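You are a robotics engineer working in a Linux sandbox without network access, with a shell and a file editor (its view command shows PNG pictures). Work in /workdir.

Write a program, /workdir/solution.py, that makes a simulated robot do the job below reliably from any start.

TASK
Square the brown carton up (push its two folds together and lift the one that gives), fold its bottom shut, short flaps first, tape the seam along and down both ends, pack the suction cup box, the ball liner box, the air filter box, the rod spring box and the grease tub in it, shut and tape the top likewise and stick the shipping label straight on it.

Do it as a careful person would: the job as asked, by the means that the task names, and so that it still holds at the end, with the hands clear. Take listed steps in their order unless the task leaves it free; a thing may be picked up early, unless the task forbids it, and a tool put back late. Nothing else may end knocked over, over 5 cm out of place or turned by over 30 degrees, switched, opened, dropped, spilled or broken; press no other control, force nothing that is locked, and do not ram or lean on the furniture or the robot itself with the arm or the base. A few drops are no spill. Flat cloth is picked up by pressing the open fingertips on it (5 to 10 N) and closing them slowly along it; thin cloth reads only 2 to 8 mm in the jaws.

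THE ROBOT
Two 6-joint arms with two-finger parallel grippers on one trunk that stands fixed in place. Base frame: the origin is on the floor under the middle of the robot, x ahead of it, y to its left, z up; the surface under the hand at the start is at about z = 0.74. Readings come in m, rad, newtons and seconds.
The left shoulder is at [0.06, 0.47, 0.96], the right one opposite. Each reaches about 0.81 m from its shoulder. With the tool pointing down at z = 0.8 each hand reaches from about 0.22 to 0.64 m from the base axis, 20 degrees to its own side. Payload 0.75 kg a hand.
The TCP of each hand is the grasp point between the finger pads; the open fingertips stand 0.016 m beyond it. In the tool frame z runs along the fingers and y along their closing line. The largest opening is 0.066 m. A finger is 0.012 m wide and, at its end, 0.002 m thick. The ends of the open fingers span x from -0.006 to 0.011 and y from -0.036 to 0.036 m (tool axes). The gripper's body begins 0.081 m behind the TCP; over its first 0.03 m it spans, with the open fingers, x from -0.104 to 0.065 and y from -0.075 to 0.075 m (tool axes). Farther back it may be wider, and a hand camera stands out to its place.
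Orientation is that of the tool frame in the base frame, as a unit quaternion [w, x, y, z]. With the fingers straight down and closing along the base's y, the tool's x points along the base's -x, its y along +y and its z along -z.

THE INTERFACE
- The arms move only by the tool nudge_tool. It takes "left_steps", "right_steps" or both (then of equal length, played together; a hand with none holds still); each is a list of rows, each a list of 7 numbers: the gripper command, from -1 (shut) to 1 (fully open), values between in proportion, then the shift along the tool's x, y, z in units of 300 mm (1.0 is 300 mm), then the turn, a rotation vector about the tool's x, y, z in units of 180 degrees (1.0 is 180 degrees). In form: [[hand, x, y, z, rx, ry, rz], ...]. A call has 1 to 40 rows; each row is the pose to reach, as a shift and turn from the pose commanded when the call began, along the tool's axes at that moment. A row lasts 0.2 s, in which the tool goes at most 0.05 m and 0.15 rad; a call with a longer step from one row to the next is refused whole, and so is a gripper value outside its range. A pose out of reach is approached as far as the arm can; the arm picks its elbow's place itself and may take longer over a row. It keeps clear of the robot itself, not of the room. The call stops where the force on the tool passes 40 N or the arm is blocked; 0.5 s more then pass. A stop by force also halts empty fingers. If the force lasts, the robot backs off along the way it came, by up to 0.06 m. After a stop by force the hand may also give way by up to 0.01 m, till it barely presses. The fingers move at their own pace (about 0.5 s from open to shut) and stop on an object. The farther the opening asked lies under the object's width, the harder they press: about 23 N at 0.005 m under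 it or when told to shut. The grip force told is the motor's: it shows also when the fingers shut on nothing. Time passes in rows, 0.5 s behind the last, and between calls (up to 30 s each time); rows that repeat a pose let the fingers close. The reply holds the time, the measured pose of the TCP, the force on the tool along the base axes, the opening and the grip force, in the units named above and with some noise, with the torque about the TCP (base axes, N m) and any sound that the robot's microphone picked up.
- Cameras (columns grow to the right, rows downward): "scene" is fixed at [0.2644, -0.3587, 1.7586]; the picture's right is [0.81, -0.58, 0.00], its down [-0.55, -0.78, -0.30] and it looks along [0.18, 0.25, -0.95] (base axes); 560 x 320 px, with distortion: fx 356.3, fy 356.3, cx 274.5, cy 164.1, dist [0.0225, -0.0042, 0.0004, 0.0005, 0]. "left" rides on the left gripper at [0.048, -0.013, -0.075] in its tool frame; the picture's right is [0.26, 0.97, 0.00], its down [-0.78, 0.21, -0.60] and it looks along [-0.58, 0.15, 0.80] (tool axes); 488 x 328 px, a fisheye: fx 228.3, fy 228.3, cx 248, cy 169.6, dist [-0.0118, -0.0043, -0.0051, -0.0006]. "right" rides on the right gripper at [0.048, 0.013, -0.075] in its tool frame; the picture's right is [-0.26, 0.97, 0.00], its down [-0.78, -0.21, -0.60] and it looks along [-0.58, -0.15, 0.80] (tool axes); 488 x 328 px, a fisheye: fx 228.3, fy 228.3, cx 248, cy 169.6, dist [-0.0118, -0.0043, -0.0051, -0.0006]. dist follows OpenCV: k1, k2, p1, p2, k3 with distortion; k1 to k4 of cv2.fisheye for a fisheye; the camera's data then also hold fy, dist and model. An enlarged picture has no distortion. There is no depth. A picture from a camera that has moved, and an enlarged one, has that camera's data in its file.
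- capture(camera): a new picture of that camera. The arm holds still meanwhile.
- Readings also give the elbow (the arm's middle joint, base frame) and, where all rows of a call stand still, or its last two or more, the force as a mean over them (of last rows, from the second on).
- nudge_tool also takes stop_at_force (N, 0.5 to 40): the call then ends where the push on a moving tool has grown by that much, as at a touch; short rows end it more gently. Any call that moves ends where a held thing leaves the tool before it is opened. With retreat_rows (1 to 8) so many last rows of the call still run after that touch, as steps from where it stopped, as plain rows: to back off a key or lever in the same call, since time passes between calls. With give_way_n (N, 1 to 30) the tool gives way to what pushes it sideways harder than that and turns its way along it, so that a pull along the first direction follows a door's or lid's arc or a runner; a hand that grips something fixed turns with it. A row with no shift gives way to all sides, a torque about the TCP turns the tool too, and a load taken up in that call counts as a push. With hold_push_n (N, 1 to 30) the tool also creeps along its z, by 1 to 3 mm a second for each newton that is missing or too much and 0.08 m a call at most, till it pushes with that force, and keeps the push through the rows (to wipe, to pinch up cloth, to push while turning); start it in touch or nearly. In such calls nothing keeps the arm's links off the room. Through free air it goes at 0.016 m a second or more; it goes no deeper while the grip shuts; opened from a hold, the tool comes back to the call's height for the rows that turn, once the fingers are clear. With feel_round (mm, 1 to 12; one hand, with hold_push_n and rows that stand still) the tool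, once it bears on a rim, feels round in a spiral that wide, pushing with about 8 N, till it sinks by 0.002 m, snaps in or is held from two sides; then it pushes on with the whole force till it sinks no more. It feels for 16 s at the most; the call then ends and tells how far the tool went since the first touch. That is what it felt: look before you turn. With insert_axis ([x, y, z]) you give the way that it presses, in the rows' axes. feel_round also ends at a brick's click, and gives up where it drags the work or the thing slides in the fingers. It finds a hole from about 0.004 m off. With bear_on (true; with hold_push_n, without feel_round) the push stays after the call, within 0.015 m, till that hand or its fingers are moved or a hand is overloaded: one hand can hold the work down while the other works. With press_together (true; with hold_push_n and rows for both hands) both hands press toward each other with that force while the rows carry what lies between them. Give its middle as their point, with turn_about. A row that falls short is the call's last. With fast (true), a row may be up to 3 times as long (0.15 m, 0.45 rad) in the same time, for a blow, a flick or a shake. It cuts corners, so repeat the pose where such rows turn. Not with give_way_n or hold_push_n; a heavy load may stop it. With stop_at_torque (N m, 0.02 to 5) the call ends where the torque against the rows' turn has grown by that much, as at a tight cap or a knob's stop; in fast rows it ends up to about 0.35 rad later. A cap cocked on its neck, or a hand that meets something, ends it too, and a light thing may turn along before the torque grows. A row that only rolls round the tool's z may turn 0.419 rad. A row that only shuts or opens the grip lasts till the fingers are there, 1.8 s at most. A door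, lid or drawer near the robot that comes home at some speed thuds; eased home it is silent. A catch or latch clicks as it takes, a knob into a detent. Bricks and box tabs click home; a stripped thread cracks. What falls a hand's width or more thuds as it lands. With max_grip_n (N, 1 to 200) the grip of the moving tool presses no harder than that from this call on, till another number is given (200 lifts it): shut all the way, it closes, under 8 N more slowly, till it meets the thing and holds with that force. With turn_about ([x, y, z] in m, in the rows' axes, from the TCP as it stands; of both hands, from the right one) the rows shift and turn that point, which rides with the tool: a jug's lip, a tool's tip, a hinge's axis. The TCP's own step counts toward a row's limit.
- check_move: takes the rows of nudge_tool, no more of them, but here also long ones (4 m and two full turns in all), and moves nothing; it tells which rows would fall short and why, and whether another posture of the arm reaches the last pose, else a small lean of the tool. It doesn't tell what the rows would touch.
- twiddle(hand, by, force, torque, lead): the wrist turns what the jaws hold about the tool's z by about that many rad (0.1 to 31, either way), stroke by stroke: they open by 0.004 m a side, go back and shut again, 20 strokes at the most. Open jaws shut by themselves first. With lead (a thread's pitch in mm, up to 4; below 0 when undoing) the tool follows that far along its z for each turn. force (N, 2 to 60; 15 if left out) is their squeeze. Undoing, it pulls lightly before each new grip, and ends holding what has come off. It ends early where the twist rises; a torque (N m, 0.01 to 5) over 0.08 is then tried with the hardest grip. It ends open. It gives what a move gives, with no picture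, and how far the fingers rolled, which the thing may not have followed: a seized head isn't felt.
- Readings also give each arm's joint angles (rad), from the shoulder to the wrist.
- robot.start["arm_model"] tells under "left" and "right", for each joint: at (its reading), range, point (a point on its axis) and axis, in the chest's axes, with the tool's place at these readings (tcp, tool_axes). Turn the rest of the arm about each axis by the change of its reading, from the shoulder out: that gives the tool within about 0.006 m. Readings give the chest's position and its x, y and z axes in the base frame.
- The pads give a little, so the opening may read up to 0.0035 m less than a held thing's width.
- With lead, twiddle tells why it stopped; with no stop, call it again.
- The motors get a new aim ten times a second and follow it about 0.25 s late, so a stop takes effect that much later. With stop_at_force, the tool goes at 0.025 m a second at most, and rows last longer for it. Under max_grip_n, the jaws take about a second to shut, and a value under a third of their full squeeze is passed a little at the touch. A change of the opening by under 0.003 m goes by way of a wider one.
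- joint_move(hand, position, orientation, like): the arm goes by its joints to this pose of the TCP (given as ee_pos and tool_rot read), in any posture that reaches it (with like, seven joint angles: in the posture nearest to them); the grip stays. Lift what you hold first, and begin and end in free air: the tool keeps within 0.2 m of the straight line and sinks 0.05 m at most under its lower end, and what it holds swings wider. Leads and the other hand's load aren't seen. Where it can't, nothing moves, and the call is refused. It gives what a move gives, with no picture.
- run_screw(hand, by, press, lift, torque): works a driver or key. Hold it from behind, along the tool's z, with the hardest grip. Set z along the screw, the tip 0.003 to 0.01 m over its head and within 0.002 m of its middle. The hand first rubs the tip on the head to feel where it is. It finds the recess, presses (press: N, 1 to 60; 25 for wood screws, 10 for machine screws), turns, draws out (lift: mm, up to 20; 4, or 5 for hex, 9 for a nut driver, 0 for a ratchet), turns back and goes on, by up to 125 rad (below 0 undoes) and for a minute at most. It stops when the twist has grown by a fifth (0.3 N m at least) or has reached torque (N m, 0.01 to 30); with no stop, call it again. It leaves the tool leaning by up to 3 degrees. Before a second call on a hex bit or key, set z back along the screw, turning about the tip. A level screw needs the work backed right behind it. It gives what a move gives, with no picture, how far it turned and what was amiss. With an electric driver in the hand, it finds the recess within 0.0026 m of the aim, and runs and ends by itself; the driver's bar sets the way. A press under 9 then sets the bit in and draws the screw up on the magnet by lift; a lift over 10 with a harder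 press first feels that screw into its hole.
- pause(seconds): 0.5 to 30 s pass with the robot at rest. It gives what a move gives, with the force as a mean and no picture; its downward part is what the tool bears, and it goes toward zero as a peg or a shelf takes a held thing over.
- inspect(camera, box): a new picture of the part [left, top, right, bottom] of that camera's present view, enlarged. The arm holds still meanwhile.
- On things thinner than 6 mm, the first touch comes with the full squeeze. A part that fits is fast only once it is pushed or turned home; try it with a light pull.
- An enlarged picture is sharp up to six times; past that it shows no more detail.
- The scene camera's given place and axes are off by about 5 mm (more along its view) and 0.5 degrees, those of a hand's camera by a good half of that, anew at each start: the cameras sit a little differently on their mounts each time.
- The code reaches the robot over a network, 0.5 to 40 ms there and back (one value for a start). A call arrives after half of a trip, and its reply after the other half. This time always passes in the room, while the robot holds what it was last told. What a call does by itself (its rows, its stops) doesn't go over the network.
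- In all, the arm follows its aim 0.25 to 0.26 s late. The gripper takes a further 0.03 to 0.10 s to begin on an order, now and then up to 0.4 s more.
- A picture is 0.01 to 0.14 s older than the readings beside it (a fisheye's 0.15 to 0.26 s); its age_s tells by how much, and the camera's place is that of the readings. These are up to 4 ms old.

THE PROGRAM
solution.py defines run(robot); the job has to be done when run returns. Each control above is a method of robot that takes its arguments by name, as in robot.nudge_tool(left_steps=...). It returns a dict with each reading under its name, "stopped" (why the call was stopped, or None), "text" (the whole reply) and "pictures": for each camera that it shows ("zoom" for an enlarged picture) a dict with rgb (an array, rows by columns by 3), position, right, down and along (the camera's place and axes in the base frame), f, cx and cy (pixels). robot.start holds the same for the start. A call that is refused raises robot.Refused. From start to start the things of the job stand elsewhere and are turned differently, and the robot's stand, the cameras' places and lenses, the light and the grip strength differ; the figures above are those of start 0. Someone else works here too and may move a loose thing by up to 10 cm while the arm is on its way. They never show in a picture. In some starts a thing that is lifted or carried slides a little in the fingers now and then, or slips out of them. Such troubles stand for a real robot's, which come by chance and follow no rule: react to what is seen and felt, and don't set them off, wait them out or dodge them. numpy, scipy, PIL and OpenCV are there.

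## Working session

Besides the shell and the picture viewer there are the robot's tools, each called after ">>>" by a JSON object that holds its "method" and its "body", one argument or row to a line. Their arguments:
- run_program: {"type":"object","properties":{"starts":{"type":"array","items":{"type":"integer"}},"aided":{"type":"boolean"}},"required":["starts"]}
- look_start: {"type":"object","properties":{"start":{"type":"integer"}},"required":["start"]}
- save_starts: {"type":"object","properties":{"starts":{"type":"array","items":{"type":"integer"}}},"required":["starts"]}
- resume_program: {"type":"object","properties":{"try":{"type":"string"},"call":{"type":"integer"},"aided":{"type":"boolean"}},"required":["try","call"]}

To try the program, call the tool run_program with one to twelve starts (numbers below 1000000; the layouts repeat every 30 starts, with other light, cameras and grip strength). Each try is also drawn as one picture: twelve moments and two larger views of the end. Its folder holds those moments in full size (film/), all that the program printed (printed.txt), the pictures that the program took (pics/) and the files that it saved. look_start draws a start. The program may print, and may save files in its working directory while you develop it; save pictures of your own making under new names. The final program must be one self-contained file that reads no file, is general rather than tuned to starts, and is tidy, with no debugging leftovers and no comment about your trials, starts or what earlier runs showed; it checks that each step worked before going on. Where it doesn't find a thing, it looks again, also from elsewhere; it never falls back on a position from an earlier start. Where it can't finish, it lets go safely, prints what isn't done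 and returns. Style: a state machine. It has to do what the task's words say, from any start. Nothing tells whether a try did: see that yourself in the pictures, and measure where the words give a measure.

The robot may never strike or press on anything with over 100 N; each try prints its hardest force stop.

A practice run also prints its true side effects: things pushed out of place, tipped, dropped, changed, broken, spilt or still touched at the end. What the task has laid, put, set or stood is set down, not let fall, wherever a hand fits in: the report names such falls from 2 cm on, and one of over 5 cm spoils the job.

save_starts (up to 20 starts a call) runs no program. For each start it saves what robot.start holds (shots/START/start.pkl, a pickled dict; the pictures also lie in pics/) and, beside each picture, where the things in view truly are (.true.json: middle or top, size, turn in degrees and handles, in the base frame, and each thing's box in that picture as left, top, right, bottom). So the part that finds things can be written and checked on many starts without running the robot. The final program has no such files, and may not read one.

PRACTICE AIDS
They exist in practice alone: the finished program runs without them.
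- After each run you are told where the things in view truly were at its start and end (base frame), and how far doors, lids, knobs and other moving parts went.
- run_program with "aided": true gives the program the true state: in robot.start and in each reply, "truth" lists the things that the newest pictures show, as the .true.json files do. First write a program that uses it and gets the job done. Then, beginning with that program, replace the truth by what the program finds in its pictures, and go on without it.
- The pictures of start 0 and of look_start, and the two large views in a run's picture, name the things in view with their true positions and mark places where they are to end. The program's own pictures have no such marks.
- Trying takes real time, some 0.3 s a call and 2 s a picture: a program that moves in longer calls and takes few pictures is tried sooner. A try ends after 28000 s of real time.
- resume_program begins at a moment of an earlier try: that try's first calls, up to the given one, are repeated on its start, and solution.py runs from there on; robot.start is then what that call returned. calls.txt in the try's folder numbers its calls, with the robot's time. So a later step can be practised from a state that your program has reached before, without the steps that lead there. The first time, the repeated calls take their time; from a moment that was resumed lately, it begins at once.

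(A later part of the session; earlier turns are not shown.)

```bash
cd /workdir; cat f/e_moves.py
```

```text
# ---------------------------------------------------------------- the hands' work, as lists of strokes

Stroke = namedtuple('Stroke', 'speed ways hold may_stop check', defaults=[False, None])
POINT = V(0, 0, TIP[2])
OUTSIDE = HALF_LENGTH + CARD / 2
TUBE_SLIDE, TUBE_REST = 0.122, 84       # how far squaring slides the carton, and the angle that it springs back to
SHORT_REST, SPREAD_REST = 68, -63       # where flaps come to rest after being bent right in or right out
SHUT_REST, GATHERED_REST = 53, -16      # where long flaps do after being shut, or being pushed back from outside


def stroke(speed, hold=0, **ways):
    return Stroke(speed, {hand: [way] if isinstance(way, tuple) else way for hand, way in ways.items()}, hold)


def together(speed, pairs, hold=0):
    return stroke(speed, hold, left=[pair[0] for pair in pairs], right=[pair[1] for pair in pairs])


def home(part):
    """The same stroke, where meeting a firm stop is as good as getting to its end."""
    return part._replace(may_stop=True)


def on_flap(part, hand):
    """The same stroke, after which a hand has to have a flap between its fingers."""
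    return part._replace(check=(lambda arms: arms[hand].width > 0.001, 'the fingers have missed the flap'))


def on_ends(part):
    """The same stroke, after which the carton has to be between the hands."""
    return part._replace(check=(lambda arms: norm(arms.left.tip - arms.right.tip) > 0.227, 'the carton is not between the hands'))


def on_top(part, hand, carton):
    """The same stroke, after which a hand has to rest on the shut flaps."""
    return part._replace(check=(lambda arms: -0.008 < arms[hand].tip[2] - carton.crease < 0.016, 'the flaps do not lie shut'))


def keys_of(strokes, hand):
    return [key for part in strokes for key in part.ways.get(hand, [])]


def mix(start, end, share):
    """A carton or tube part of the way from one place to another."""
    return end._replace(x=start.x + share * (end.x - start.x), y=start.y + share * (end.y - start.y),
                        yaw=start.yaw + share * wrap(end.yaw - start.yaw))


def dragging(flat, goal, shoulders):
    """Both hands press on the flat carton and slide it."""
    def both(share, up, press=0, pull=0):
        tube, keys = mix(flat, goal, share), []
        for along, shoulder in zip((0.03, 0.3), shoulders):
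            aside = 0.085 * (norm((shoulder - flat.fold - flat.along * along) * FLAT) > 0.68) * np.sign(cross(flat.along, shoulder - flat.fold)[2])
            start, end, now = (place.fold + rotz(place.yaw) @ V(along, aside, 0) for place in (flat, goal, tube))
            toward = (shoulder - start) * FLAT
            R = leaning(toward, np.interp(norm(toward), (0.5, 0.72), (5, 45)), toward)
            keys.append((*tip_at(now + UP * (0.009 + up), R, 0), pull * (end - start) / max(norm(end - start), 0.015) - press * UP))
        return keys

    return [together(0.1, [both(0, 0.08), both(0, 0.015)]), together(0.03, [both(0, -0.001), both(0, -0.001, 7)], 1),
            together(0.06, [both(share, -0.001, 7, 4) for share in np.linspace(0.25, 1, 4)], 2),
            together(0.02, [both(1, 0), both(1, 0.008)]), together(0.1, [both(1, 0.08)])]


def fold_key(flat, hand, along, up, lean=None, push=0, press=0, tip=TIP):
    """An open hand beside a fold of the flat carton, pushing toward the other fold and pressing down."""
    toward = flat.along * (1 if hand == 'right' else -1)
    if lean is None:
        lean = 8 if hand == 'right' else 27
    return (*tip_at(flat.fold + flat.along * along + UP * up, leaning(toward, lean, toward), OPEN, tip), -push * toward - press * UP)


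def beside_folds(flat, up):
    return [fold_key(flat, 'left', -0.016, up), fold_key(flat, 'right', 0.409, up)]


def squeezing(flat, floors, push, lift):
    """The left hand stops its fold on the table while the right one pushes the other in and lifts it."""
    return [fold_key(flat, 'left', -0.003, floors[0] - 0.002, push=push, press=5),
            fold_key(flat, 'right', 0.396 - 0.15 * lift, floors[1] + lift, push=push)]


def raising_walls(flat, floors=(0, 0)):
    """The right hand takes the rising fold up and well past square, so that it springs back square."""
    def slide(angle):
        return TUBE_SLIDE * (cosd(45) - cosd(np.clip(angle, 45, 105))) / (cosd(45) - cosd(105))

    def behind(angle, push):
        if angle <= 45:
            return squeezing(flat, floors, push, 0)[0]
        up = np.interp(angle, (50, 70, 90), (0.009, 0.018, 0.025))
        return fold_key(flat, 'left', slide(angle) + (up - 0.007) * cosd(angle) / sind(angle), up,
                        np.interp(angle, (50, 70, 105), (27, 33, 58)), push)

    def corner(angle, overlap, press, push=0):
        return fold_key(flat, 'right', slide(angle) - overlap + 0.232 + 0.16 * cosd(angle), 0.004 + 0.16 * sind(angle) - press,
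                        np.interp(angle, (30, 60, 100), (8, 0, -32)), push, tip=V(-0.005, 0, 0))

    def both(angle):
        push = np.interp(angle, (30, 60, 105), (13, 7, 3))
        return behind(angle, push), corner(angle, 0.003, np.interp(angle, (80, 105), (0, 0.006)), push)

    p, R, *_ = behind(105, 0)
    return [together(0.04, [both(angle) for angle in (32, 45, 52, 60, 70, 80, 90, 100, 105)], 1),
            stroke(0.06, left=[(p - flat.along * back + UP * up, R) for back, up in ((0.03, 0.015), (0.07, 0.04), (0.14, 0.08))],
                   right=[corner(angle, 0.008, 0.007) for angle in (112, 118, 122)]),
            home(stroke(0.03, 2, right=[corner(angle, 0.004, 0.007) for angle in (128, 135)])),
            stroke(0.04, right=[corner(angle, 0, -0.002) for angle in range(124, 79, -11)]),
            stroke(0.08, right=corner(80, -0.02, -0.052))]


def opened(flat):
    return Tube(*(flat.fold + flat.along * TUBE_SLIDE)[:2].tolist(), flat.yaw, TUBE_REST)


def standing(tube, goal):
    """Both hands squeeze the tube by its ends and tip it up, so that its bottom flaps point upward."""
    def both(share, z, tilt, gap=-0.004):
        along = heading(tube.yaw + share * wrap(goal.yaw + 180 - tube.yaw))
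        centre = (tube.middle + share * (goal.centre - tube.middle)) * FLAT + UP * z
        keys = []
        for inward, turn, cone, opening in ((along, tilt, 30, OPEN), (-along, 0.15 * tilt - 12, 27, 0)):
            side = rot(-along, turn) @ UP
            R = frame(inward * cosd(cone) - side * sind(cone), -side)
            keys.append((*tip_at(centre - inward * (OUTSIDE + gap), R, opening, POINT), inward * 8 * (gap < 0)))
        return keys

    low, high = tube.middle[2], TABLE + FLAT_HALF[1]
    carry = [both(share, np.interp(share, (0.15, 0.45, 0.8, 1), (low + 0.04, 0.91, 0.91, high + 0.015)),
                  -45 + 90 * (share - 0.15) / 0.85) for share in np.linspace(0.15, 1, 7)]
    return [together(0.1, [both(0, low + 0.08, -45, 0.035), both(0, low, -45, 0.025)]), 
            on_ends(together(0.03, [both(0, low, -45, 0), both(0, low, -45)], 1)),
            together(0.08, carry), on_ends(together(0.03, [both(1, high, 45)], 1)),
            together(0.04, [both(1, high, 45, 0), both(1, high, 45, 0.025)]), together(0.1, [both(1, high + 0.08, 30, 0.04)])]


def folding_short(carton):
    """Both short flaps are pushed in at once, as far as they go."""
    def both(angle, gap=0.0, up=0.0):
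        keys = []
        for side, leans, aside in (('near', (35, 30, 28), 0.12), ('far', (22, 15, 12), 0.22)):
            out = carton.hinge(side)[1]
            z = -(UP + out * math.tan(math.radians(np.interp(angle, (0, 90, 135), leans))) - carton.across * aside)
            reach = np.interp(angle, (0, 90, 140), (0.06, 0.055, 0.06))
            point = carton.on_flap(side, angle, reach, 0.004 + gap) + carton.across * 0.015 + UP * up
            keys.append(tip_at(point, frame(z, -carton.across), 0))
        return keys

    start = min(carton.near, carton.far)
    return [together(0.1, [both(start, 0.02, 0.05), both(start, 0.02)]),
            together(0.05, [both(angle) for angle in np.linspace(start, 115, 9)]), home(together(0.05, [both(130), both(145)], 2)),
            together(0.05, [both(angle) for angle in (110, 85, 60)]), together(0.1, [both(45, 0.02, 0.05)])]


def pulling(carton, goal):
    """The right hand pinches the right long flap and slides the carton by it."""
    def pinch(share, reach, opening):
        place = mix(carton, goal, share)
        return tip_at(place.on_flap('right', carton.right, reach), leaning(place.across, carton.right, place.along), opening)

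    return [stroke(0.08, right=[pinch(0, 0.12, 0.05), pinch(0, 0.046, 0.05)]), on_flap(stroke(0.1, 4, right=pinch(0, 0.046, 0)), 'right'),
            stroke(0.07, 2, right=[pinch(share, 0.048, 0) for share in np.linspace(0, 1, 7)]),
            stroke(0.1, 2, right=pinch(1, 0.048, 0.04)), stroke(0.1, right=pinch(1, 0.125, 0.04))]


def flap_pinch(carton, side, angle, opening, back=0.0, press=0.0):
    """The left hand at the near end of a long flap."""
    hinge, out, _ = carton.hinge(side)
    turn = rot(cross(out, UP), angle)
    return tip_at(hinge - UP * press + turn @ (carton.along * (0.089 + back) + UP * (0.05 + 0.3 * back)),
                  turn @ leaning(carton.along, 66, carton.along), opening)


def flap_press(carton, across, up, opening):
    """The right hand's fingertips on the long flaps."""
    return tip_at(carton.at(-0.03, across, CARD / 2 + up), leaning(carton.along, 0, carton.along), opening)


def folding_left(carton):
    """The right hand holds the short flaps down and the left one pinches the left flap; it folds it; the right hand takes it over."""
    def pinch(angle, opening=0.0, back=0.0, press=0.0):
        return flap_pinch(carton, 'left', angle, opening, back, press)

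    t, start = carton.along, carton.left
    R = rot(t, -20) @ leaning(-t, 28, -carton.across)
    wedge = tip_at(carton.at(0.055, 0.008, -0.012), R, OPEN, TIP + LEFT * math.copysign(0.034, R[:, 1] @ t))
    out = [(wedge[0] + unit(UP * 0.88 - t * 0.47) * away, R) for away in (0.035, 0.12)]
    return ([stroke(0.08, left=[raised(pinch(start, 0.052, 0.076), 0.02), pinch(start, 0.052, 0.056)],
                    right=[raised(wedge, 0.14), raised(wedge, 0.05)]),
             stroke(0.04, 1, left=pinch(start, 0.052), right=wedge), on_flap(stroke(0.1, 4, left=pinch(start)), 'left')],
            [stroke(0.04, 1, left=[pinch(angle, press=0.004) for angle in np.linspace(start, 52, 7)])],
            [stroke(0.04, left=pinch(55, press=0.004), right=out[0]), stroke(0.12, right=out[1]),
             stroke(0.1, 1, left=[pinch(angle, press=0.004) for angle in (60, 70, 78)], right=flap_press(carton, 0.028, 0.09, 0)),
             stroke(0.12, right=flap_press(carton, 0.028, 0.025, 0)), stroke(0.03, 1, right=flap_press(carton, 0.028, 0.003, 0)),
             stroke(0.1, 2, left=pinch(78, 0.012)), stroke(0.05, left=pinch(78, 0.012, 0.056)),
             on_top(stroke(0.03, 1, right=flap_press(carton, 0.028, -0.012, 0)), 'right', carton),
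             stroke(0.12, left=pinch(40, 0.04, 0.07))])


def folding_right(carton, held):
    """The left hand pinches the right flap; it folds it; the right hand leaves the left flap, where it was held, to take both."""
    def pinch(angle, opening=0.0, back=0.0, press=0.0):
        return flap_pinch(carton, 'right', angle, opening, back, press)

    start, landing = carton.right, ((0.02, 0.048), (0.016, 0.03), (0.004, 0.015), (0, 0.003))
    return ([stroke(0.1, left=pinch(start, 0.052, 0.066)), stroke(0.05, 1, left=pinch(start, 0.052)),
             on_flap(stroke(0.1, 4, left=pinch(start)), 'left')],
            [stroke(0.04, 1, left=[pinch(angle, press=0.004) for angle in np.linspace(start, 76, 9)])],
            [stroke(0.05, right=[raised(held, 0.024), flap_press(carton, 0.042, 0.05, 0)]),
             stroke(0.1, 2, right=flap_press(carton, 0.042, 0.05, OPEN)),
             stroke(0.04, 1, right=[flap_press(carton, across, up, OPEN) for across, up in landing]),
             stroke(0.1, 2, left=pinch(78, 0.012)), stroke(0.05, left=pinch(78, 0.012, 0.056)),
             on_top(stroke(0.03, 1, right=flap_press(carton, 0, -0.018, OPEN)), 'right', carton),
             stroke(0.12, left=raised(pinch(60, 0.012, 0.096), 0.05))])


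def pressing(carton, across, depth, opening):
    """The right hand comes down on flaps that stand half shut."""
    return [stroke(0.1, 1, right=[flap_press(carton, across, up, opening) for up in (0.1, 0.06)]),
            on_top(stroke(0.035, 1, right=flap_press(carton, across, -depth, opening)), 'right', carton)]


def straddling(carton):
    """The left hand presses both long flaps down at the near end."""
    key = tip_at(carton.at(0.07, 0, CARD / 2), leaning(carton.along, 35, carton.along), OPEN)
    return [stroke(0.1, 1, left=[(key[0] + carton.along * 0.04 + UP * 0.07, *key[1:]), raised(key, 0.018)]),
            on_top(stroke(0.03, 1, left=raised(key, -0.022)), 'left', carton)]


def carrying(keys, carton, goal):
    """Both hands, at these keys on the carton, slide it to a goal."""
    def moved(share):
        place = mix(carton, goal, share)
        turn = rotz(place.yaw - carton.yaw)
        return [(place.centre + turn @ (p - carton.centre), turn @ R) for p, R in keys]

    return [together(0.025, [moved(0.5), moved(1)], 2)]


def steadying(carton, lean):
    """The left hand presses on the left flap, out of the gun's way."""
    toward = carton.across * cosd(40) + carton.along * sind(40)
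    key = tip_at(carton.at(0, 0.05, CARD / 2), leaning(toward, lean, toward), 0)
    return [stroke(0.1, left=[raised(key, 0.08), raised(key, 0.02)]), stroke(0.03, 1, left=raised(key, -0.025))]


class Seat(namedtuple('Seat', 'droop along across')):
    """How the gun sits in the right hand: it swings about the pads till its handle bears on the hand."""

    def tool(self, p, R):
        """The tool's pose for a pose of the gun."""
        return p + R @ V(self.along, 0.035, self.across), R @ frame(V(sind(self.droop), 0, -cosd(self.droop)), AHEAD)

    def gun(self, p, R):
        offset, turn = self.tool(np.zeros(3), np.eye(3))
        return p - R @ turn.T @ offset, R @ turn.T


PICKED, DROOPED = Seat(10, -0.1875, -0.0035), Seat(48, -0.195, -0.004)


def fit_seat(picture, tool):
    """The gun's seat in a hand that has this pose, or None."""
    def score(x):
        p, R = Seat(*x).gun(*tool)
        return picture.support(*roll_lines(p, R, picture.eye), 1.5).mean() + gun_match(picture, p, R, GUN_LOOKS[2:])

    starts = itertools.product(range(12, 67, 2), (-0.203, -0.195, -0.187, -0.179), (-0.009, -0.003, 0.003))
    best = climb(score, max(starts, key=score), V(0.5, 0.001, 0.001))
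    return Seat(*best.tolist()) if score(best) > 0.7 else None


def gun_arc(gun, angle, turn):
    """The hand on the handle, when the gun is tipped up on its head by an angle."""
    p, R = PICKED.tool(*gun)
    head = (gun[0] + gun[1] @ V(0.0105, 0.034, 0)) * FLAT + UP * (TABLE + 0.003)
    return head + rot(gun[1][:, 1], angle) @ (p - head), rotz(turn) @ R


def gun_upright(point, travel, lean):
    """The pose of the gun with its roller on a point and its handle leaning the way that it travels."""
    u, v = -travel * sind(lean) - UP * cosd(lean), -travel * cosd(lean) + UP * sind(lean)
    return point, np.column_stack([u, v, cross(u, v)])


def taping(carton, seat, tilt, extra=0):
    """The roller's way: up the far end; onto the top; along the rest of it; down the near end and off.

    tilt is the gun's lean at the far end, and extra is how much harder than usual it presses.
    """
    def roller(speed, *places):
        return stroke(speed, 1, right=[(*seat.tool(*gun_upright(carton.at(along, 0, CARD / 2 + up), t, lean)), 0,
                                        (push + extra) * way if push else 0 * way) for along, up, lean, push, way in places])

    t, wall, top = carton.along, OUTSIDE + ROLLER_RADIUS, ROLLER_RADIUS - 0.008
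    steep, low = (82, -0.058) if carton.crease == Carton.ON_FLAPS else (72, -0.054)
    return ([roller(0.1, (-0.153, 0.05, 14, 0, t), (-0.153, 0.015, 14, 0, t), (-0.15, -0.056, tilt, 0, t)),
             roller(0.03, (0.002 - wall, -0.056, tilt, 0, t), (0.01 - wall, -0.056, tilt, 8, t)),
             roller(0.012, (0.01 - wall, -0.03, tilt + 1, 8, t), (0.01 - wall, -0.005, tilt + 6, 8, t))],
            [roller(0.012, (0.008 - wall, 0.002, tilt + 8, 5, unit(t - UP)), (0.004 - OUTSIDE, top, 14, 5, -UP)),
             roller(0.02, (-0.04, top, 16, 6, -UP))],
            [roller(0.025, (0.04, top, 28, 5, -UP), (OUTSIDE - 0.005, top, 46, 2, -UP))],
            [roller(0.04, (OUTSIDE + 0.01, top, 50, 0, t), (OUTSIDE + 0.04, 0.004, 66, 0, t), (OUTSIDE + 0.038, -0.005, steep, 0, t)),
             roller(0.03, (wall - 0.018, -0.005, steep, 2, -t)), roller(0.012, (wall - 0.018, low, steep, 2, -t)),
             roller(0.05, (wall + 0.008, low, steep, 0, t), (OUTSIDE + 0.035, 0, 70, 0, t), (OUTSIDE + 0.04, 0.06, 55, 0, t)),
             roller(0.1, (0, 0.12, 25, 0, t))])


def turning_over(carton, goal):
    """Both hands squeeze the carton by its ends; the right one turns it half round about the left fingertips."""
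    def both(place, z, turn, gap, cone):
        t = place.along
        side, cone = rot(t, -turn) @ UP, cone * cosd(turn)
        behind = heading(np.interp(place.yaw, (118, 140), (148, 158)))
        return [tip_at(place.centre + t * (OUTSIDE + gap) + UP * z, leaning(behind, 60, -UP), 0),
                tip_at(place.centre - t * (OUTSIDE + gap) + UP * z, frame(t * cosd(cone) - side * sind(cone), side), OPEN)]

    low, high, top = 0.809, 0.855, 0.925
    middle = mix(carton, goal, 0.5)._replace(yaw=118)
    return [together(0.1, [both(carton, high + 0.075, 0, 0.016, 80), both(carton, high, 0, 0.018, 65)]),
            on_ends(together(0.03, [both(carton, high, 0, -0.012, 65)], 1)),
            together(0.06, [both(carton, high + 0.02, 0, -0.012, 65), both(middle._replace(yaw=125), top - 0.03, 0, -0.012, 50),
                            both(middle, top, 10, -0.012, 40)]),
            together(0.08, [both(middle, top, turn, -0.012, 38) for turn in range(20, 181, 10)]),
            together(0.06, [both(mix(middle, goal, 0.5), top - 0.03, 180, -0.012, 40), both(goal, low + 0.03, 180, -0.012, 42)]),
            on_ends(together(0.03, [both(goal, low - 0.002, 180, -0.012, 42)], 1)), together(0.04, [both(goal, low, 180, 0.02, 42)]),
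            together(0.12, [both(goal, low + 0.12, 180, 0.03, 50)])]


def spreading(carton):
    """Both long flaps are bent right out, to let the hand into the carton."""
    def both(angle, reach=0.055, gap=0.0):
        t, m, lean = carton.along, carton.across, np.interp(-angle, (0, 90), (25, 20))
        return [tip_at(carton.on_flap(side, angle, reach, -0.005 - gap) + t * 0.06, R, 0)
                for side, R in (('left', leaning(m + 1.2 * t, lean + 15, t)), ('right', leaning(-m, lean, -m)))]

    start = min(carton.left, carton.right, 0)
    return [together(0.08, [both(start, 0.125, 0.01), both(start, 0.1, 0.022), both(start, gap=0.022)]),
            together(0.045, [both(angle) for angle in np.linspace(start, -110, 8)]), home(together(0.045, [both(-122), both(-135)], 2)),
            together(0.05, [both(angle) for angle in (-110, -85, -60, -40)]),
            together(0.1, [[raised(key, 0.08) for key in both(-40)]])]


def gathering(carton):
    """Both long flaps are pushed back past upright."""
    def both(angle, reach=None):
        t, m = carton.along, carton.across
        reach = reach or np.interp(angle, (-80, -50, 0), (0.08, 0.065, 0.055))
        return [tip_at(carton.on_flap('left', angle, reach, 0.004) + t * 0.085,
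                       leaning(0.35 * m + t, np.interp(angle, (-50, 30), (66, 55)), t), 0),
                tip_at(carton.on_flap('right', angle, reach, 0.004) + t * 0.065,
                       leaning(-m, np.interp(angle, (-60, 0), (28, 22)), -m), OPEN)]

    return [together(0.08, [[raised(key, 0.1) for key in both(-85, 0.105)], both(-85, 0.105)]),
            together(0.045, [both(angle) for angle in range(-80, 26, 15)], 2), together(0.05, [both(0), both(-30)]),
            together(0.1, [[raised(key, 0.08) for key in both(-45, 0.07)]])]


Grasp = namedtuple('Grasp', 'turn lean roll')


def good_key(box, grasp):
    """The hand round the upper part of a good, closing across its width."""
    R = box.axes @ rotz(grasp.turn) @ rot(AHEAD, grasp.roll) @ rot(LEFT, grasp.lean) @ np.diag([-1., 1., -1.])
    return box.centre + UP * (box.half[2] - 0.002 - 0.008 * (1 - cosd(grasp.lean))), R


def label_key(point, ahead, swing, opening):
    """The left hand with its fingers one over the other, pointing a little below level and swung about their closing line."""
    return tip_at(point, frame(ahead * cosd(26) - UP * sind(26), cross(ahead, UP)) @ rot(LEFT, swing), opening)


def peeling(label, swing):
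    """The left hand pinches the label's free end and draws it off the feeder."""
    def key(along, up, opening):
        return label_key(label.centre + label.axes[:, 0] * (along - LABEL_HALF[0]) + UP * up, label.axes[:, 0], swing, opening)

    return [stroke(0.12, left=[key(-0.06, 0.09, 0.03), key(-0.04, 0.005, 0.03)]), stroke(0.04, 1, left=key(0.012, 0, 0.03)),
            stroke(0.1, 4, left=key(0.012, 0, 0)), stroke(0.035, left=[key(-0.04, 0.01, 0), key(-0.11, 0.04, 0)]),
            stroke(0.08, left=key(-0.11, 0.15, 0))]


def dabbing(point, along):
    """The right hand presses on a point of the label and leaves it again."""
    key = tip_at(point, leaning(-along, 12, along), 0.04)
    return [stroke(0.08, right=[raised(key, 0.05), raised(key, 0.012)]), stroke(0.03, 2, right=raised(key, -0.011)),
            stroke(0.06, right=raised(key, 0.05))]


def labelling(carton, swing):
    """The left hand lays the label on the left flap; it lets go while the right one holds the label down."""
    def hold(along, up, opening=0):
        return label_key(carton.at(along - 0.009, LABEL_HALF[1], up), -carton.along, swing, opening)

    far, middle = (dabbing(carton.at(along, LABEL_HALF[1]), carton.along) for along in (-0.042, -0.008))
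    return ([stroke(0.08, left=[hold(0.024, 0.12), hold(0.024, 0.075)]),
             stroke(0.03, 1, left=[hold(0.026, 0.058), hold(0.037, 0.035), hold(0.043, 0.013)])],
            [*far, *middle[:2], stroke(0.1, 2, left=hold(0.043, 0.015, 0.008)), stroke(0.03, left=hold(0.08, 0.026, 0.008)),
             stroke(0.1, left=hold(0.14, 0.14, 0.008)), middle[2]])
```

```bash
cd /workdir; cat f/c_things.py; cat f/a_geometry.py | sed -n 1,141p
```

```text
# ---------------------------------------------------------------- the things of the job

HALF_LENGTH, HALF_WIDTH, CARD, FLAP = 0.1165, 0.0812, 0.004, 0.08
SIDES = ('near', 'far', 'left', 'right')
FLAT_HALF = V(0.1955, 0.132, 0.005)
LABEL_HALF, LABEL_Z = V(0.057, 0.038, 0.0), 0.815
FEEDER = block((-0.04, 0.088), (-0.062, 0.062), (TABLE - LABEL_Z, 0))     # in the label's frame
BOARD_SLOPE = 40

# size and slot are in mm; a slot is x, y and turn in the carton, and the tool's two leans there
Good = namedtuple('Good', 'name tint size slot')
GOODS = [Good('suction cup box', 'teal', (55, 55, 40), (-72, 3, 0, 22, 0)),
         Good('ball liner box', 'green', (60, 40, 30), (60, -27, 180, 18, 10)),
         Good('air filter box', 'blue', (62, 42, 40), (-3, 29, 0, -6, 10)),
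         Good('rod spring box', 'red', (62, 40, 28), (71, 26, 180, 20, -10)),
         Good('grease tub', 'yellow', (51, 51, 38), (-8, -28, 0, -20, -10))]
TUB = GOODS[-1]


def drum(centre, radius, low, high, taper=1.0):
    """Points round both ends of an upright cylinder or cone."""
    ring = radius * np.array([heading(angle) for angle in range(0, 360, 12)])
    return np.vstack([V(*centre, low) + taper * ring, V(*centre, high) + ring])


def good_box(good, x, y, yaw, floor=TABLE):
    return Box(V(x, y, floor + good.size[2] / 2000), rotz(yaw), V(*good.size) / 2000)


def good_shape(good, box):
    if good == TUB:
        return drum(box.centre[:2], box.half[0], box.centre[2] - box.half[2], box.centre[2] + box.half[2], 0.86)
    return corners(box)


# The tape gun's frame: from the middle of the roller, x from the handle to the head, z along the roller.
ROLL, ROLL_RADIUS, ROLLER_RADIUS, GUN_Z = V(-0.1075, 0.061, 0), 0.055, 0.0123, 0.7725
HANDLE = block((-0.2955, -0.1665), (0.0232, 0.0448), (-0.02, 0.0145))
GUN_BOXES = [HANDLE, block((-0.034, 0.013), (-0.013, 0.028), (-0.03, 0.025)), block((-0.19, -0.02), (0.0, 0.07), (-0.0325, -0.025)),
             *(Box(ROLL, rotz(angle), V(0.053, 0.022, 0.028)) for angle in range(0, 180, 45))]
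GUN_LOOKS = [('red', drum(ROLL[:2], 0.0365, 0.0255, 0.026)), ('dark', drum((0, 0), ROLLER_RADIUS, 0.012, 0.024)),
             ('red', corners(Box(HANDLE.centre, HANDLE.axes, HANDLE.half - V(0.001, 0.001, 0.004)))),
             ('tape', drum(ROLL[:2], ROLL_RADIUS, -0.024, 0.0245))]


class Carton(namedtuple('Carton', 'x y yaw skew near far left right crease')):
    """The standing carton. yaw points to its near end; the upper flaps' angles count inward from upright.

    crease is the height of the long flaps' creases: it stands on its lower flaps or on its taped bottom.
    """
    ON_FLAPS, ON_BOTTOM = 0.922, 0.846

    @property
    def centre(self):
        return V(self.x, self.y, 0)

    @property
    def along(self):
        return heading(self.yaw)

    @property
    def across(self):
        return heading(self.yaw - 90)

    def at(self, along=0.0, across=0.0, up=0.0):
        """A point toward the near end, toward the left side and above the long creases."""
        return self.centre + self.along * along + self.across * across + UP * (self.crease + up)

    def hinge(self, side):
        """The middle of a side's upper crease, the side's outward direction and its half length."""
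        ends = heading(self.yaw - 90 + self.skew)
        sign = 1 if side in ('near', 'left') else -1
        if side in ('near', 'far'):
            return self.at(sign * HALF_LENGTH, up=-CARD), sign * cross(UP, ends), HALF_WIDTH
        return self.at() + sign * HALF_WIDTH * ends, sign * self.across, HALF_LENGTH

    def on_flap(self, side, angle, reach, gap=0.0):
        """A point off a flap's middle plane, on its outer side, when the flap stands at this angle."""
        hinge, out, _ = self.hinge(side)
        return hinge + (UP * cosd(angle) - out * sind(angle)) * reach + (out * cosd(angle) + UP * sind(angle)) * gap

    def flap(self, side):
        angle, (hinge, out, half) = getattr(self, side), self.hinge(side)
        return Box(self.on_flap(side, angle, FLAP / 2), frame(self.on_flap(side, angle, 1) - hinge, cross(UP, out)),
                   V(half - 0.003, CARD / 2, FLAP / 2))

    def wall(self, side):
        hinge, out, half = self.hinge(side)
        height = hinge[2] - TABLE
        return Box(hinge - UP * height / 2, frame(UP, cross(UP, out)), V(half + 0.001, CARD / 2, height / 2))

    def boxes(self):
        return [self.flap(side) for side in SIDES] + [self.wall(side) for side in SIDES]

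    def bulk(self):
        """The same with the inside filled."""
        height = self.crease - TABLE
        return self.boxes() + [Box(self.at(up=-height / 2), rotz(self.yaw), V(HALF_LENGTH, HALF_WIDTH, height / 2))]


class Tube(namedtuple('Tube', 'x y yaw angle')):
    """The carton lying on a long side. (x, y) is its left fold, yaw points to the right one, angle is how far it is open."""

    @property
    def fold(self):
        return V(self.x, self.y, TABLE)

    @property
    def along(self):
        return heading(self.yaw)

    @property
    def middle(self):
        return self.fold + self.along * (CARD / 2 + HALF_LENGTH + HALF_WIDTH * cosd(self.angle)) + UP * (
            CARD / 2 + HALF_WIDTH * sind(self.angle))

    def boxes(self):
        rise, depth = self.along * cosd(self.angle) + UP * sind(self.angle), cross(UP, self.along)
        return [Box(self.middle + sign * away, frame(run, depth), V(reach, CARD / 2, half))
                for away, run, reach, half in ((rise * HALF_WIDTH, self.along, 0.132, HALF_LENGTH),
                                               (self.along * HALF_LENGTH, rise, 0.128, HALF_WIDTH)) for sign in (1, -1)]
"""Square up a flat carton, fold and tape its bottom, pack it, shut and tape its top, and label it.

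Lengths are in metres and angles in degrees (joint angles in radians), all in the robot's base frame.
A pose is (position, axes). A key is a pose, then perhaps a grip opening, then perhaps a force to push with there.
"""
import itertools
import math
from collections import Counter, namedtuple

import cv2
import numpy as np
from scipy.optimize import least_squares
from scipy.spatial.transform import Rotation


class Trouble(Exception):
    """A step could not be carried out as planned."""


# ---------------------------------------------------------------- geometry

def V(*values):
    return np.array(values, float)


AHEAD, LEFT, UP = np.eye(3)
FLAT = V(1, 1, 0)
TABLE = 0.74


def norm(v):
    return math.sqrt(v @ v)


def unit(v):
    return v / norm(v)


def cosd(angle):
    return math.cos(math.radians(angle))


def sind(angle):
    return math.sin(math.radians(angle))


def cross(a, b):
    return V(a[1] * b[2] - a[2] * b[1], a[2] * b[0] - a[0] * b[2], a[0] * b[1] - a[1] * b[0])


def rmat(vector):
    return cv2.Rodrigues(np.asarray(vector, float))[0]


def rvec(R):
    return Rotation.from_matrix(R).as_rotvec()


def rot(axis, angle):
    return rmat(unit(axis) * math.radians(angle))


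def rotz(angle):
    return rot(UP, angle)


def heading(angle):
    return V(cosd(angle), sind(angle), 0)


def bearing(v):
    return math.degrees(math.atan2(v[1], v[0]))


def wrap(angle, period=360):
    return (angle + period / 2) % period - period / 2


def frame(z, x):
    """Axes with the given z, and with x as near to the given direction as it can be."""
    y = unit(cross(z, x))
    return np.column_stack([cross(y, unit(z)), y, unit(z)])


def leaning(toward, angle, x):
    """Axes of a tool that points down while its body leans toward a level direction."""
    return frame(-UP * cosd(angle) - unit(toward) * sind(angle), x)


def raised(key, height):
    return (key[0] + UP * height, *key[1:])


Box = namedtuple('Box', 'centre axes half')
CORNERS = np.array(list(itertools.product((-1., 1.), repeat=3)))


def block(x, y, z, scale=1.0):
    """A box that spans these ranges."""
    ends = np.array([x, y, z], float) * scale
    return Box(ends.mean(1), np.eye(3), np.abs(ends[:, 1] - ends[:, 0]) / 2)


def placed(boxes, p, R):
    return [Box(p + R @ b.centre, R @ b.axes, b.half) for b in boxes]


def corners(box):
    return box.centre + (CORNERS * box.half) @ box.axes.T


def skin(box, step):
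    """Points all over the faces of a box."""
    grid = np.stack(np.meshgrid(*[np.linspace(-h, h, int(2 * h / step) + 2) for h in box.half], indexing='ij'), -1)
    outer = np.ones(grid.shape[:3], bool)
    outer[1:-1, 1:-1, 1:-1] = False
    return box.centre + grid[outer] @ box.axes.T


class Solids:
    """Boxes against which many points or lines of sight are tested at once."""

    def __init__(self, boxes):
        self.centre, self.axes, self.half = (np.array(part) for part in zip(*boxes))

    def gap(self, points):
        """The least distance from the points to any box; below zero inside one."""
        middle = points.mean(0)
        spread = np.linalg.norm(points - middle, axis=1).max()
        rough = (np.abs((middle - self.centre)[:, None] @ self.axes)[:, 0] - self.half).max(1)
        near = rough <= max(rough.min(), spread + 0.05)
        out = np.abs((points - self.centre[near, None]) @ self.axes[near]) - self.half[near, None]
        return float((np.linalg.norm(np.maximum(out, 0), axis=2) + np.minimum(out.max(2), 0)).min())

    def hide(self, points, eye, margin=0.0):
        """For each point, whether a box stands between it and the eye."""
        start = (points - self.centre[:, None]) @ self.axes
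        way = (eye - points) @ self.axes + 1e-12
        reach = np.sign(way) * (self.half + margin)[:, None]
        enter, leave = ((-reach - start) / way).max(2), ((reach - start) / way).min(2)
        return ((leave > np.maximum(enter, 0)) & (enter < 1)).any(0)
```

```bash
cd /workdir; cat f/f_bench.py
```

```text
# ---------------------------------------------------------------- the bench: what is where, and how to look and to get about

PARKS = {'left': [(0.33, 0.36, 1.05), (0.25, 0.62, 1.02)],
         'right': [(0.33, -0.46, 1.08), (0.2, -0.47, 1.08), (0.17, -0.3, 1.05), (0.06, -0.27, 1.05), (0.06, -0.16, 1.05)]}
WORK_AREA = block((0.27, 0.74), (-0.56, 0.26), (TABLE, TABLE + 0.06))


def outline_of(boxes):
    return np.vstack([skin(box, 0.06) for box in boxes])


class Bench:
    def __init__(self, robot):
        self.arms = Arms(robot)
        self.camera = np.eye(3), np.zeros(3)
        self.view = Picture(robot.start['pictures']['scene'], *self.camera)
        self.near, self.left, self.room = fit_room(self.shown(robot.start['pictures']['scene']))
        self.goods, self.gun, self.label, self.tube, self.carton = {}, None, None, None, None
        self.doubted, self.spoilt, self.chance = None, set(), np.random.default_rng(1)
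        self.extra = [block((0.25, 0.75), (-0.66, 0.3), (TABLE, 0.82))]

    # ---- getting about

    def obstacles(self, but=None):
        boxes = self.room + self.extra + [box for good, box in self.goods.items() if good != but]
        if self.gun and but != 'gun':
            boxes += placed(GUN_BOXES, *self.gun)
        if self.label:
            boxes += placed([FEEDER], *self.label[:2]) + [self.label] * (but != 'label')
        if self.tube:
            boxes += self.tube.boxes()
        return boxes + (self.carton.bulk() if self.carton else [])

    def posture(self, hand, keys, bend=0):
        """The best posture from which the hand can follow the keys, with the wrist bent a given way if told, and its ease."""
        arm, found = self.arms[hand], []
        for q in arm.kin.postures(*keys[0][:2]):
            if q[4] * bend >= 0 and (way := arm.follow(keys, q)):
                ease = min(map(arm.kin.ease, way))
                found.append((ease + 0.1 * (q[4] > 0), q, ease))
        return max(found, key=lambda item: item[0])[1:] if found else (None, -1)

    def reaches(self, strokes, bend=0, ease=0.0):
        return all(self.posture(hand, keys, bend)[1] > ease for hand in HANDS if (keys := keys_of(strokes, hand)))

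    def room_for(self, hand, strokes, obstacles, bend):
        """How freely a hand can do its part of the strokes; below zero where it cannot."""
        arm, keys = self.arms[hand], keys_of(strokes, hand)
        q, ease = self.posture(hand, keys, bend)
        if q is None:
            return -1
        return min(ease / 10, *(Solids(obstacles).gap(arm.points(q, 0.03)) for q in arm.follow(keys, q)))

    def go(self, hand, posture):
        arm = self.arms[hand]
        for q in self.arms.route(hand, posture, self.obstacles()):
            gently = arm.load and q[4] * arm.aim[4] > 0 and min(abs(q[4]), abs(arm.aim[4])) > 0.15
            (self.arms.glide if gently else self.arms.swing)(hand, q)

    def approach(self, strokes, **bends):
        """Bring the named hands to where their strokes begin."""
        postures = {hand: self.posture(hand, keys_of(strokes, hand), bend)[0] for hand, bend in bends.items()}
        for hand, posture in postures.items():
            if posture is None:
                raise Trouble(f'the work is out of the {hand} hand\'s reach')
        for hand, posture in postures.items():
            other = OTHER[hand]
            if other in bends and Solids(self.arms[other].boxes()).gap(self.arms[hand].points(posture)) < 0.02:
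                self.go(other, self.parks(other)[0])
            self.go(hand, posture)

    def play(self, strokes):
        for part in strokes:
            try:
                self.arms.move(part.speed, 0.5, part.hold, **part.ways)
            except Trouble:
                if not part.may_stop:
                    raise
            if part.check and not part.check[0](self.arms):
                raise Trouble(part.check[1])

    def perform(self, strokes, **bends):
        self.approach(strokes, **bends)
        self.play(strokes)

    def parks(self, hand):
        """Postures that keep an arm out of the way, the handiest first."""
        arm, found = self.arms[hand], []
        for place in np.array(PARKS[hand]):
            back = (arm.kin.shoulder - place) * FLAT
            q = max(arm.kin.postures(place, leaning(back, 10, back)), key=lambda q: q[4])
            if not found or Solids(self.room).gap(arm.points(q)) > 0.025:
                found.append(q)
        return found

    def touch(self, hand, key):
        """Lower the hand through a key till the table stops it; the height of its lowest point there."""
        arm = self.arms[hand]
        self.arms.move(**{hand: raised(key, 0.018)}, hold=1)
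        free, weight = arm.lag[2], arm.force[2]
        for depth in np.arange(0.001, 0.03, 0.004):
            self.arms.move(0.03, hold=1, **{hand: raised(key, -depth)})
            if arm.lag[2] - free > 0.006 or arm.force[2] - weight > 11:
                return hand_points(*arm.pose, arm.width)[:, 2].min() + 0.0005
        raise Trouble('the table is not where it was thought to be')

    # ---- looking

    def shown(self, data, masked=True):
        return Picture(data, *self.camera, [box for hand in HANDS if masked for box in self.arms[hand].boxes(bare=True)])

    def enlarged(self, points, margin):
        """What the scene camera shows round these points."""
        uv, shape = self.view.project(points), V(1.75, 1)
        half = (np.ptp(uv, axis=0) / 2 + margin * self.view.focal / norm(points.mean(0) - self.view.eye)) / shape
        half = min(max(half.max(), 27), (self.view.size / shape).min() / 2) * shape
        middle = np.clip((uv.min(0) + uv.max(0)) / 2, half, self.view.size - half)
        box = np.r_[middle - half, middle + half].round().astype(int).tolist()
        return self.arms.robot.inspect(camera='scene', box=box)['pictures']['zoom']

    def hidden(self, hand, points, posture=None):
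        return Solids(self.arms[hand].boxes(posture)).hide(points, self.view.eye, 0.01).mean()

    def look(self, points, margin=0.02, free=HANDS, allowed=0.03):
        """A picture of these points, with the free hands out of the way."""
        for hand in free:
            if (now := self.hidden(hand, points)) > allowed:
                share, n = min((max(self.hidden(hand, points, q), allowed), n) for n, q in enumerate(self.parks(hand)))
                if share < now:
                    self.go(hand, self.parks(hand)[n])
        return self.shown(self.enlarged(points, margin))

    def seek(self, name, fit, boxes, free=HANDS, allowed=0.03):
        """Find a thing where it was last, else with a wider and freer view, else anywhere on the table."""
        points = outline_of(boxes)
        for attempt in range(2 if boxes[0] is WORK_AREA else 0, 3):
            if attempt == 2:
                points = outline_of([WORK_AREA])
            if (found := fit(self.look(points, (0.035, 0.12, 0.04)[attempt], free, 0 if attempt else allowed), attempt)) is not None:
                return found
        raise Trouble(f'the {name} is not to be seen')

    def find_good(self, good, free=HANDS):
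        self.goods[good] = self.seek(good.name, lambda picture, _: fit_good(picture, good), [self.goods.get(good, WORK_AREA)], free)

    def find_goods(self):
        picture = self.look(outline_of(list(self.goods.values()) or [block((0.28, 0.62), (self.left - 0.36, self.left), (TABLE, 0.78))]))
        for good in GOODS:
            if box := fit_good(picture, good):
                self.goods[good] = box
            else:
                self.find_good(good)

    def find_gun(self, free=HANDS):
        boxes = placed(GUN_BOXES, *self.gun) if self.gun else [WORK_AREA]
        self.gun = self.seek('tape gun', lambda picture, _: fit_gun(picture), boxes, free)

    def find_label(self):
        self.label = self.seek('label', lambda picture, _: fit_label(picture), [self.label or WORK_AREA])

    def find_flat(self):
        def fit(picture, attempt):
            if self.tube and not attempt:
                return fit_flat(picture, self.tube.middle, 0.03, self.tube.yaw + np.arange(-8, 9, 2))
            return fit_flat(picture, V(0.43, self.left - 0.45, 0), 0.16, range(-135, -44, 2))

        self.tube = self.seek('flat carton', fit, self.tube.boxes() if self.tube else [WORK_AREA])

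    def find_tube(self):
        self.tube = self.seek('opened carton', lambda picture, _: fit_tube(picture, self.tube), self.tube.boxes(), allowed=0.1)

    def find_carton(self, free=HANDS, **flaps):
        def fit(picture, attempt):
            return fit_carton(picture, self.carton, flaps, (0.035, 0.09, 0.12)[attempt], (14, 24, 36)[attempt])

        self.carton = self.seek('carton', fit, self.carton.boxes(), free, 0.1)

    def view_from(self, hand):
        data = self.arms.robot.capture(camera=hand)['pictures'][hand]
        (p0, R0), (p1, R1) = self.arms[hand].read_pose, self.arms[hand].pose
        return Picture(data, R1 @ R0.T, p1 + R1 @ R0.T @ (data['position'] - p0) - data['position'])

    def correction(self, name, place, shift):
        """What to add to a thing's place, when a hand's camera shows it shifted by so much (None: not at all).

        A big shift means that it has been moved, unless the scene camera has found it in the same place twice.
        """
        confirmed = self.doubted is not None and norm(self.doubted - place) < 0.008
        self.doubted = None
        if shift is not None and norm(shift) < (0.03 if confirmed else 0.02):
            return shift * 0.65
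        if not confirmed:
            self.doubted = place
            raise Trouble(f'the {name} has been moved')
        return np.zeros(3)

    # ---- learning the errors of the camera and of the joints

    def showing_postures(self, hand, count=9):
        """Varied postures in which the scene camera sees both fingertips, in a short order."""
        arm, solids = self.arms[hand], Solids(self.obstacles())
        found, sideways = [], (-0.16, 0.18) if hand == 'left' else (-0.46, 0.04)
        for _ in range(4000):
            point = self.chance.uniform((0.3, sideways[0], 0.815), (0.6, sideways[1], 1.02))
            toward = heading(bearing(arm.kin.shoulder - point) + self.chance.uniform(-130, 130))
            p, R = tip_at(point, leaning(toward, self.chance.uniform(25, 95), toward) @ rotz(self.chance.uniform(-180, 180)))
            uv, sight = self.view.project(point), unit(self.view.eye - point) @ R
            ground = point + (point - self.view.eye) * (point[2] - TABLE) / (self.view.eye - point)[2]
            if (uv < 30).any() or (uv > self.view.size - 30).any() or abs(sight[1]) > 0.6 or sight[2] > 0.2 or \
                    ground[0] < self.near + 0.04:
                continue
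            q = min(arm.kin.postures(p, R), key=lambda q: abs(q[3]), default=None)
            if q is None or arm.kin.ease(q) < 0.1 or solids.gap(arm.points(q)) < 0.03:
                continue
            tips = point + np.array([V(0, s * 0.034, -z) for s in (1, -1) for z in (0, 0.02)]) @ R.T
            if not Solids(placed(PALM, p, R) + arm.boxes(q)[-2:]).hide(tips, self.view.eye, 0.012).any():
                found.append(q)
            if len(found) == 4 * count:
                break
        chosen, order = found[:1], [arm.aim]
        for _ in range(min(count, len(found)) - 1):
            chosen.append(max(found, key=lambda q: min(norm((q - other) * V(3, 3, 3, 1, 1, 0.3)) for other in chosen)))
        while chosen:
            chosen.sort(key=lambda q: -np.abs(q - order[-1]).max())
            order.append(chosen.pop())
        return order[1:]

    def touching_keys(self, hand):
        """Two free spots on the table, far apart, that the hand reaches."""
        kin, found = self.arms[hand].kin, []
        solids = Solids([box for box in self.obstacles() if box is not self.room[1]])
        for x, y in itertools.product(np.arange(self.near + 0.05, 0.68, 0.02), self.left - np.arange(0.03, 0.75, 0.02)):
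            toward = (kin.shoulder - V(x, y, 0)) * FLAT
            if 0.3 < norm(toward) < 0.68 and (room := solids.gap(V(x, y, TABLE + 0.005)[None])) > 0.03:
                key = tip_at(V(x, y, TABLE), leaning(toward, np.interp(norm(toward), (0.5, 0.68), (5, 40)), toward), 0)
                found.append((min(room, 0.06), key))
        found = [key for _, key in sorted(found, key=lambda item: -item[0])[:150]
                 if solids.gap(hand_points(*key)) > 0.022 and self.posture(hand, [raised(key, 0.1), raised(key, -0.02)], 1)[1] > 0.05]
        return found[:1] + sorted(found[1:], key=lambda key: -norm(key[0] - found[0][0]))[:1]

    def learn(self, shots, touches, reach):
        """Fit the errors to the fingertips in these pictures and to the touches; how well that fits."""
        sights = []
        for hand, angles, width, picture in shots:
            picture.place(*self.camera)
            pose = self.arms[hand].kin.pose(angles + self.arms[hand].offsets)
            sights.append((hand, angles, picture, find_fingers(picture, *pose, width, reach)))
        if reach < 0.005 and min(sum(len(sight[3]) for sight in sights if sight[0] == hand) for hand in HANDS) < 8:
            raise Trouble('too few fingertips were seen')
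        errors, misfit = solve_errors(self.arms, sights, touches)
        self.camera = rmat(errors[:3]), errors[3:6]
        self.view.place(*self.camera)
        for hand, offsets in zip(HANDS, errors[6:].reshape(2, 6)):
            arm = self.arms[hand]
            arm.aim, arm.offsets = arm.aim + offsets - arm.offsets, offsets
        return misfit

    # ---- handling the goods

    def grasps(self, hand, good, box, solids, options):
        """The options by which the hand can take a good from above, the best first, with their merits."""
        arm, found = self.arms[hand], []
        for grasp in options:
            if (hand, good, grasp) in self.spoilt and box is self.goods.get(good):
                continue
            key = good_key(box, grasp)
            low, high = (max(arm.kin.postures(*raised(key, up)), key=lambda q: q[4], default=None) for up in (0, 0.07))
            if low is None or high is None or min(low[4], high[4]) < 0 or np.abs(low - high).max() > 0.9:
                continue
            if (ease := min(arm.kin.ease(low), arm.kin.ease(high))) > 0:
                gap = min(solids.gap(arm.points(q, opening_for(good))) for q in (low, (low + high) / 2, high))
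                if gap > 0.003:
                    askew = abs(grasp.roll) + abs(wrap(grasp.turn, 90)) * (good != TUB)
                    found.append((50 * min(gap, 0.012) + ease - abs(grasp.lean) / 100 - askew / 30, grasp))
        return sorted(found, reverse=True)

    def take(self, hand, good, grasp):
        arm, box = self.arms[hand], self.goods[good]
        key = (*good_key(box, grasp), opening_for(good))
        self.approach([stroke(0, **{hand: [raised(key, 0.07), key]})], **{hand: 1})
        self.arms.move(**{hand: raised(key, 0.04)}, hold=1)
        seen = fit_good(self.view_from(hand), good)
        box = box._replace(centre=box.centre + self.correction(good.name, box.centre, seen and seen.centre - box.centre))
        key = good_key(box, grasp)
        self.arms.settle(hand)
        self.arms.move(0.05, hold=1, **{hand: [raised(key, 0.036), key]})
        if arm.lag[2] > 0.006:
            self.spoilt.add((hand, good, grasp))
            raise Trouble(f'a finger came down on the {good.name}')
        self.arms.grip(hand, 0)
        self.check_held(hand, good)
        p, R = arm.goal
        arm.load = [Box((box.centre - p) @ R, R.T @ box.axes, box.half)]
        del self.goods[good]
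        self.arms.move(0.1, **{hand: raised(key, 0.07)})
        self.check_held(hand, good)

    def check_held(self, hand, good):
        if abs(self.arms[hand].width + 0.002 - good.size[1] / 1000) > 0.006:
            self.arms[hand].load = []
            raise Trouble(f'the {good.name} is not in the {hand} hand')

    def put(self, hand, good, key, height, opening):
        """Carry a good to a height over a key, set it down there and leave it."""
        self.approach([stroke(0, **{hand: [raised(key, height), key]})], **{hand: 1})
        self.check_held(hand, good)
        self.arms.move(**{hand: raised(key, min(height, 0.09))}, hold=1)
        self.arms.settle(hand)
        self.play([stroke(0.08, **{hand: raised(key, 0.02)}), stroke(0.03, 1, **{hand: key})])
        self.check_held(hand, good)
        self.arms.grip(hand, opening, 3)
        self.arms[hand].load = []
        self.arms.move(0.1, **{hand: raised(key, height)})

    def free_spots(self, good, solids):
        """Places on the table with room for a good, the roomiest first."""
        spots = [(min(solids.gap(V(x, y, TABLE + 0.02)[None]), x - self.near + 0.014, 0.07), x, y)
                 for x in np.arange(self.near + 0.038, 0.68, 0.02) for y in self.left - np.arange(0.045, 0.72, 0.022)]
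        return [(room, x, y) for room, x, y in sorted(spots, reverse=True) if room > good.size[0] / 2000 + 0.018]

    def plan_shift(self, good, hands, taken, merit):
        """A hand, a grasp and the best free place to move a good to, clear of the boxes that are taken; or None."""
        box, things = self.goods[good], self.obstacles(but=good)
        solids = Solids(things)
        spots = self.free_spots(good, Solids([thing for thing in things if thing is not self.room[1]] + taken))
        ways = sorted(((value, hand, grasp) for hand in hands
                       for value, grasp in self.grasps(hand, good, box, solids, any_grasp(good))), reverse=True)
        tried, found = set(), []
        for _, hand, grasp in ways:
            if (hand, grasp.lean) in tried or found or len(tried) > 8:
                continue
            tried.add((hand, grasp.lean))
            for room, x, y in spots:
                reach = [norm((self.arms[name].kin.shoulder - V(x, y, 0)) * FLAT) for name in (hand, 'right')]
                if reach[0] > 0.6 + 0.19 * sind(abs(grasp.lean)) or len(found) > 12 or (hands == ['left'] and reach[1] > 0.67):
                    continue
                for yaw in range(0, 360, 30):
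                    goal = good_box(good, x, y, yaw)
                    if (way := self.grasps(hand, good, goal, solids, [grasp])) and (value := merit(good, goal)) is not None:
                        found.append((min(value, way[0][0]) + 10 * room, (hand, grasp, goal)))
        return max(found, key=lambda item: item[0])[1] if found else None

    def shift(self, good, hand, grasp, goal):
        self.take(hand, good, grasp)
        self.put(hand, good, raised(good_key(goal, grasp), -0.001), 0.07, opening_for(good))
        self.goods[good] = goal


def opening_for(good):
    return min(OPEN, good.size[1] / 1000 + 0.02)


def turns_of(good):
    return range(0, 360, 30 if good == TUB else 90 if good.size[0] == good.size[1] else 180)


def packing_grasps(good):
    return [Grasp(turn, good.slot[3], 0) for turn in turns_of(good)]


def relay_grasps(good):
    return [Grasp(turn, lean, roll) for turn in turns_of(good) for lean in (0, 15, -15, 30, -30, -42)
            for roll in ((0,) if good == TUB else (0, 12, -12))]


def any_grasp(good):
    askew = ((0, 0), (0, 12), (0, -12), (0, 22), (0, -22), (20, 14), (20, -14), (-20, 14), (-20, -14))
    return [Grasp(turn + twist, lean, roll) for turn in turns_of(good) for lean in (0, 15, -15, 30, -30, -42, -52)
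            for twist, roll in (askew[:1] if good == TUB else askew)]
```

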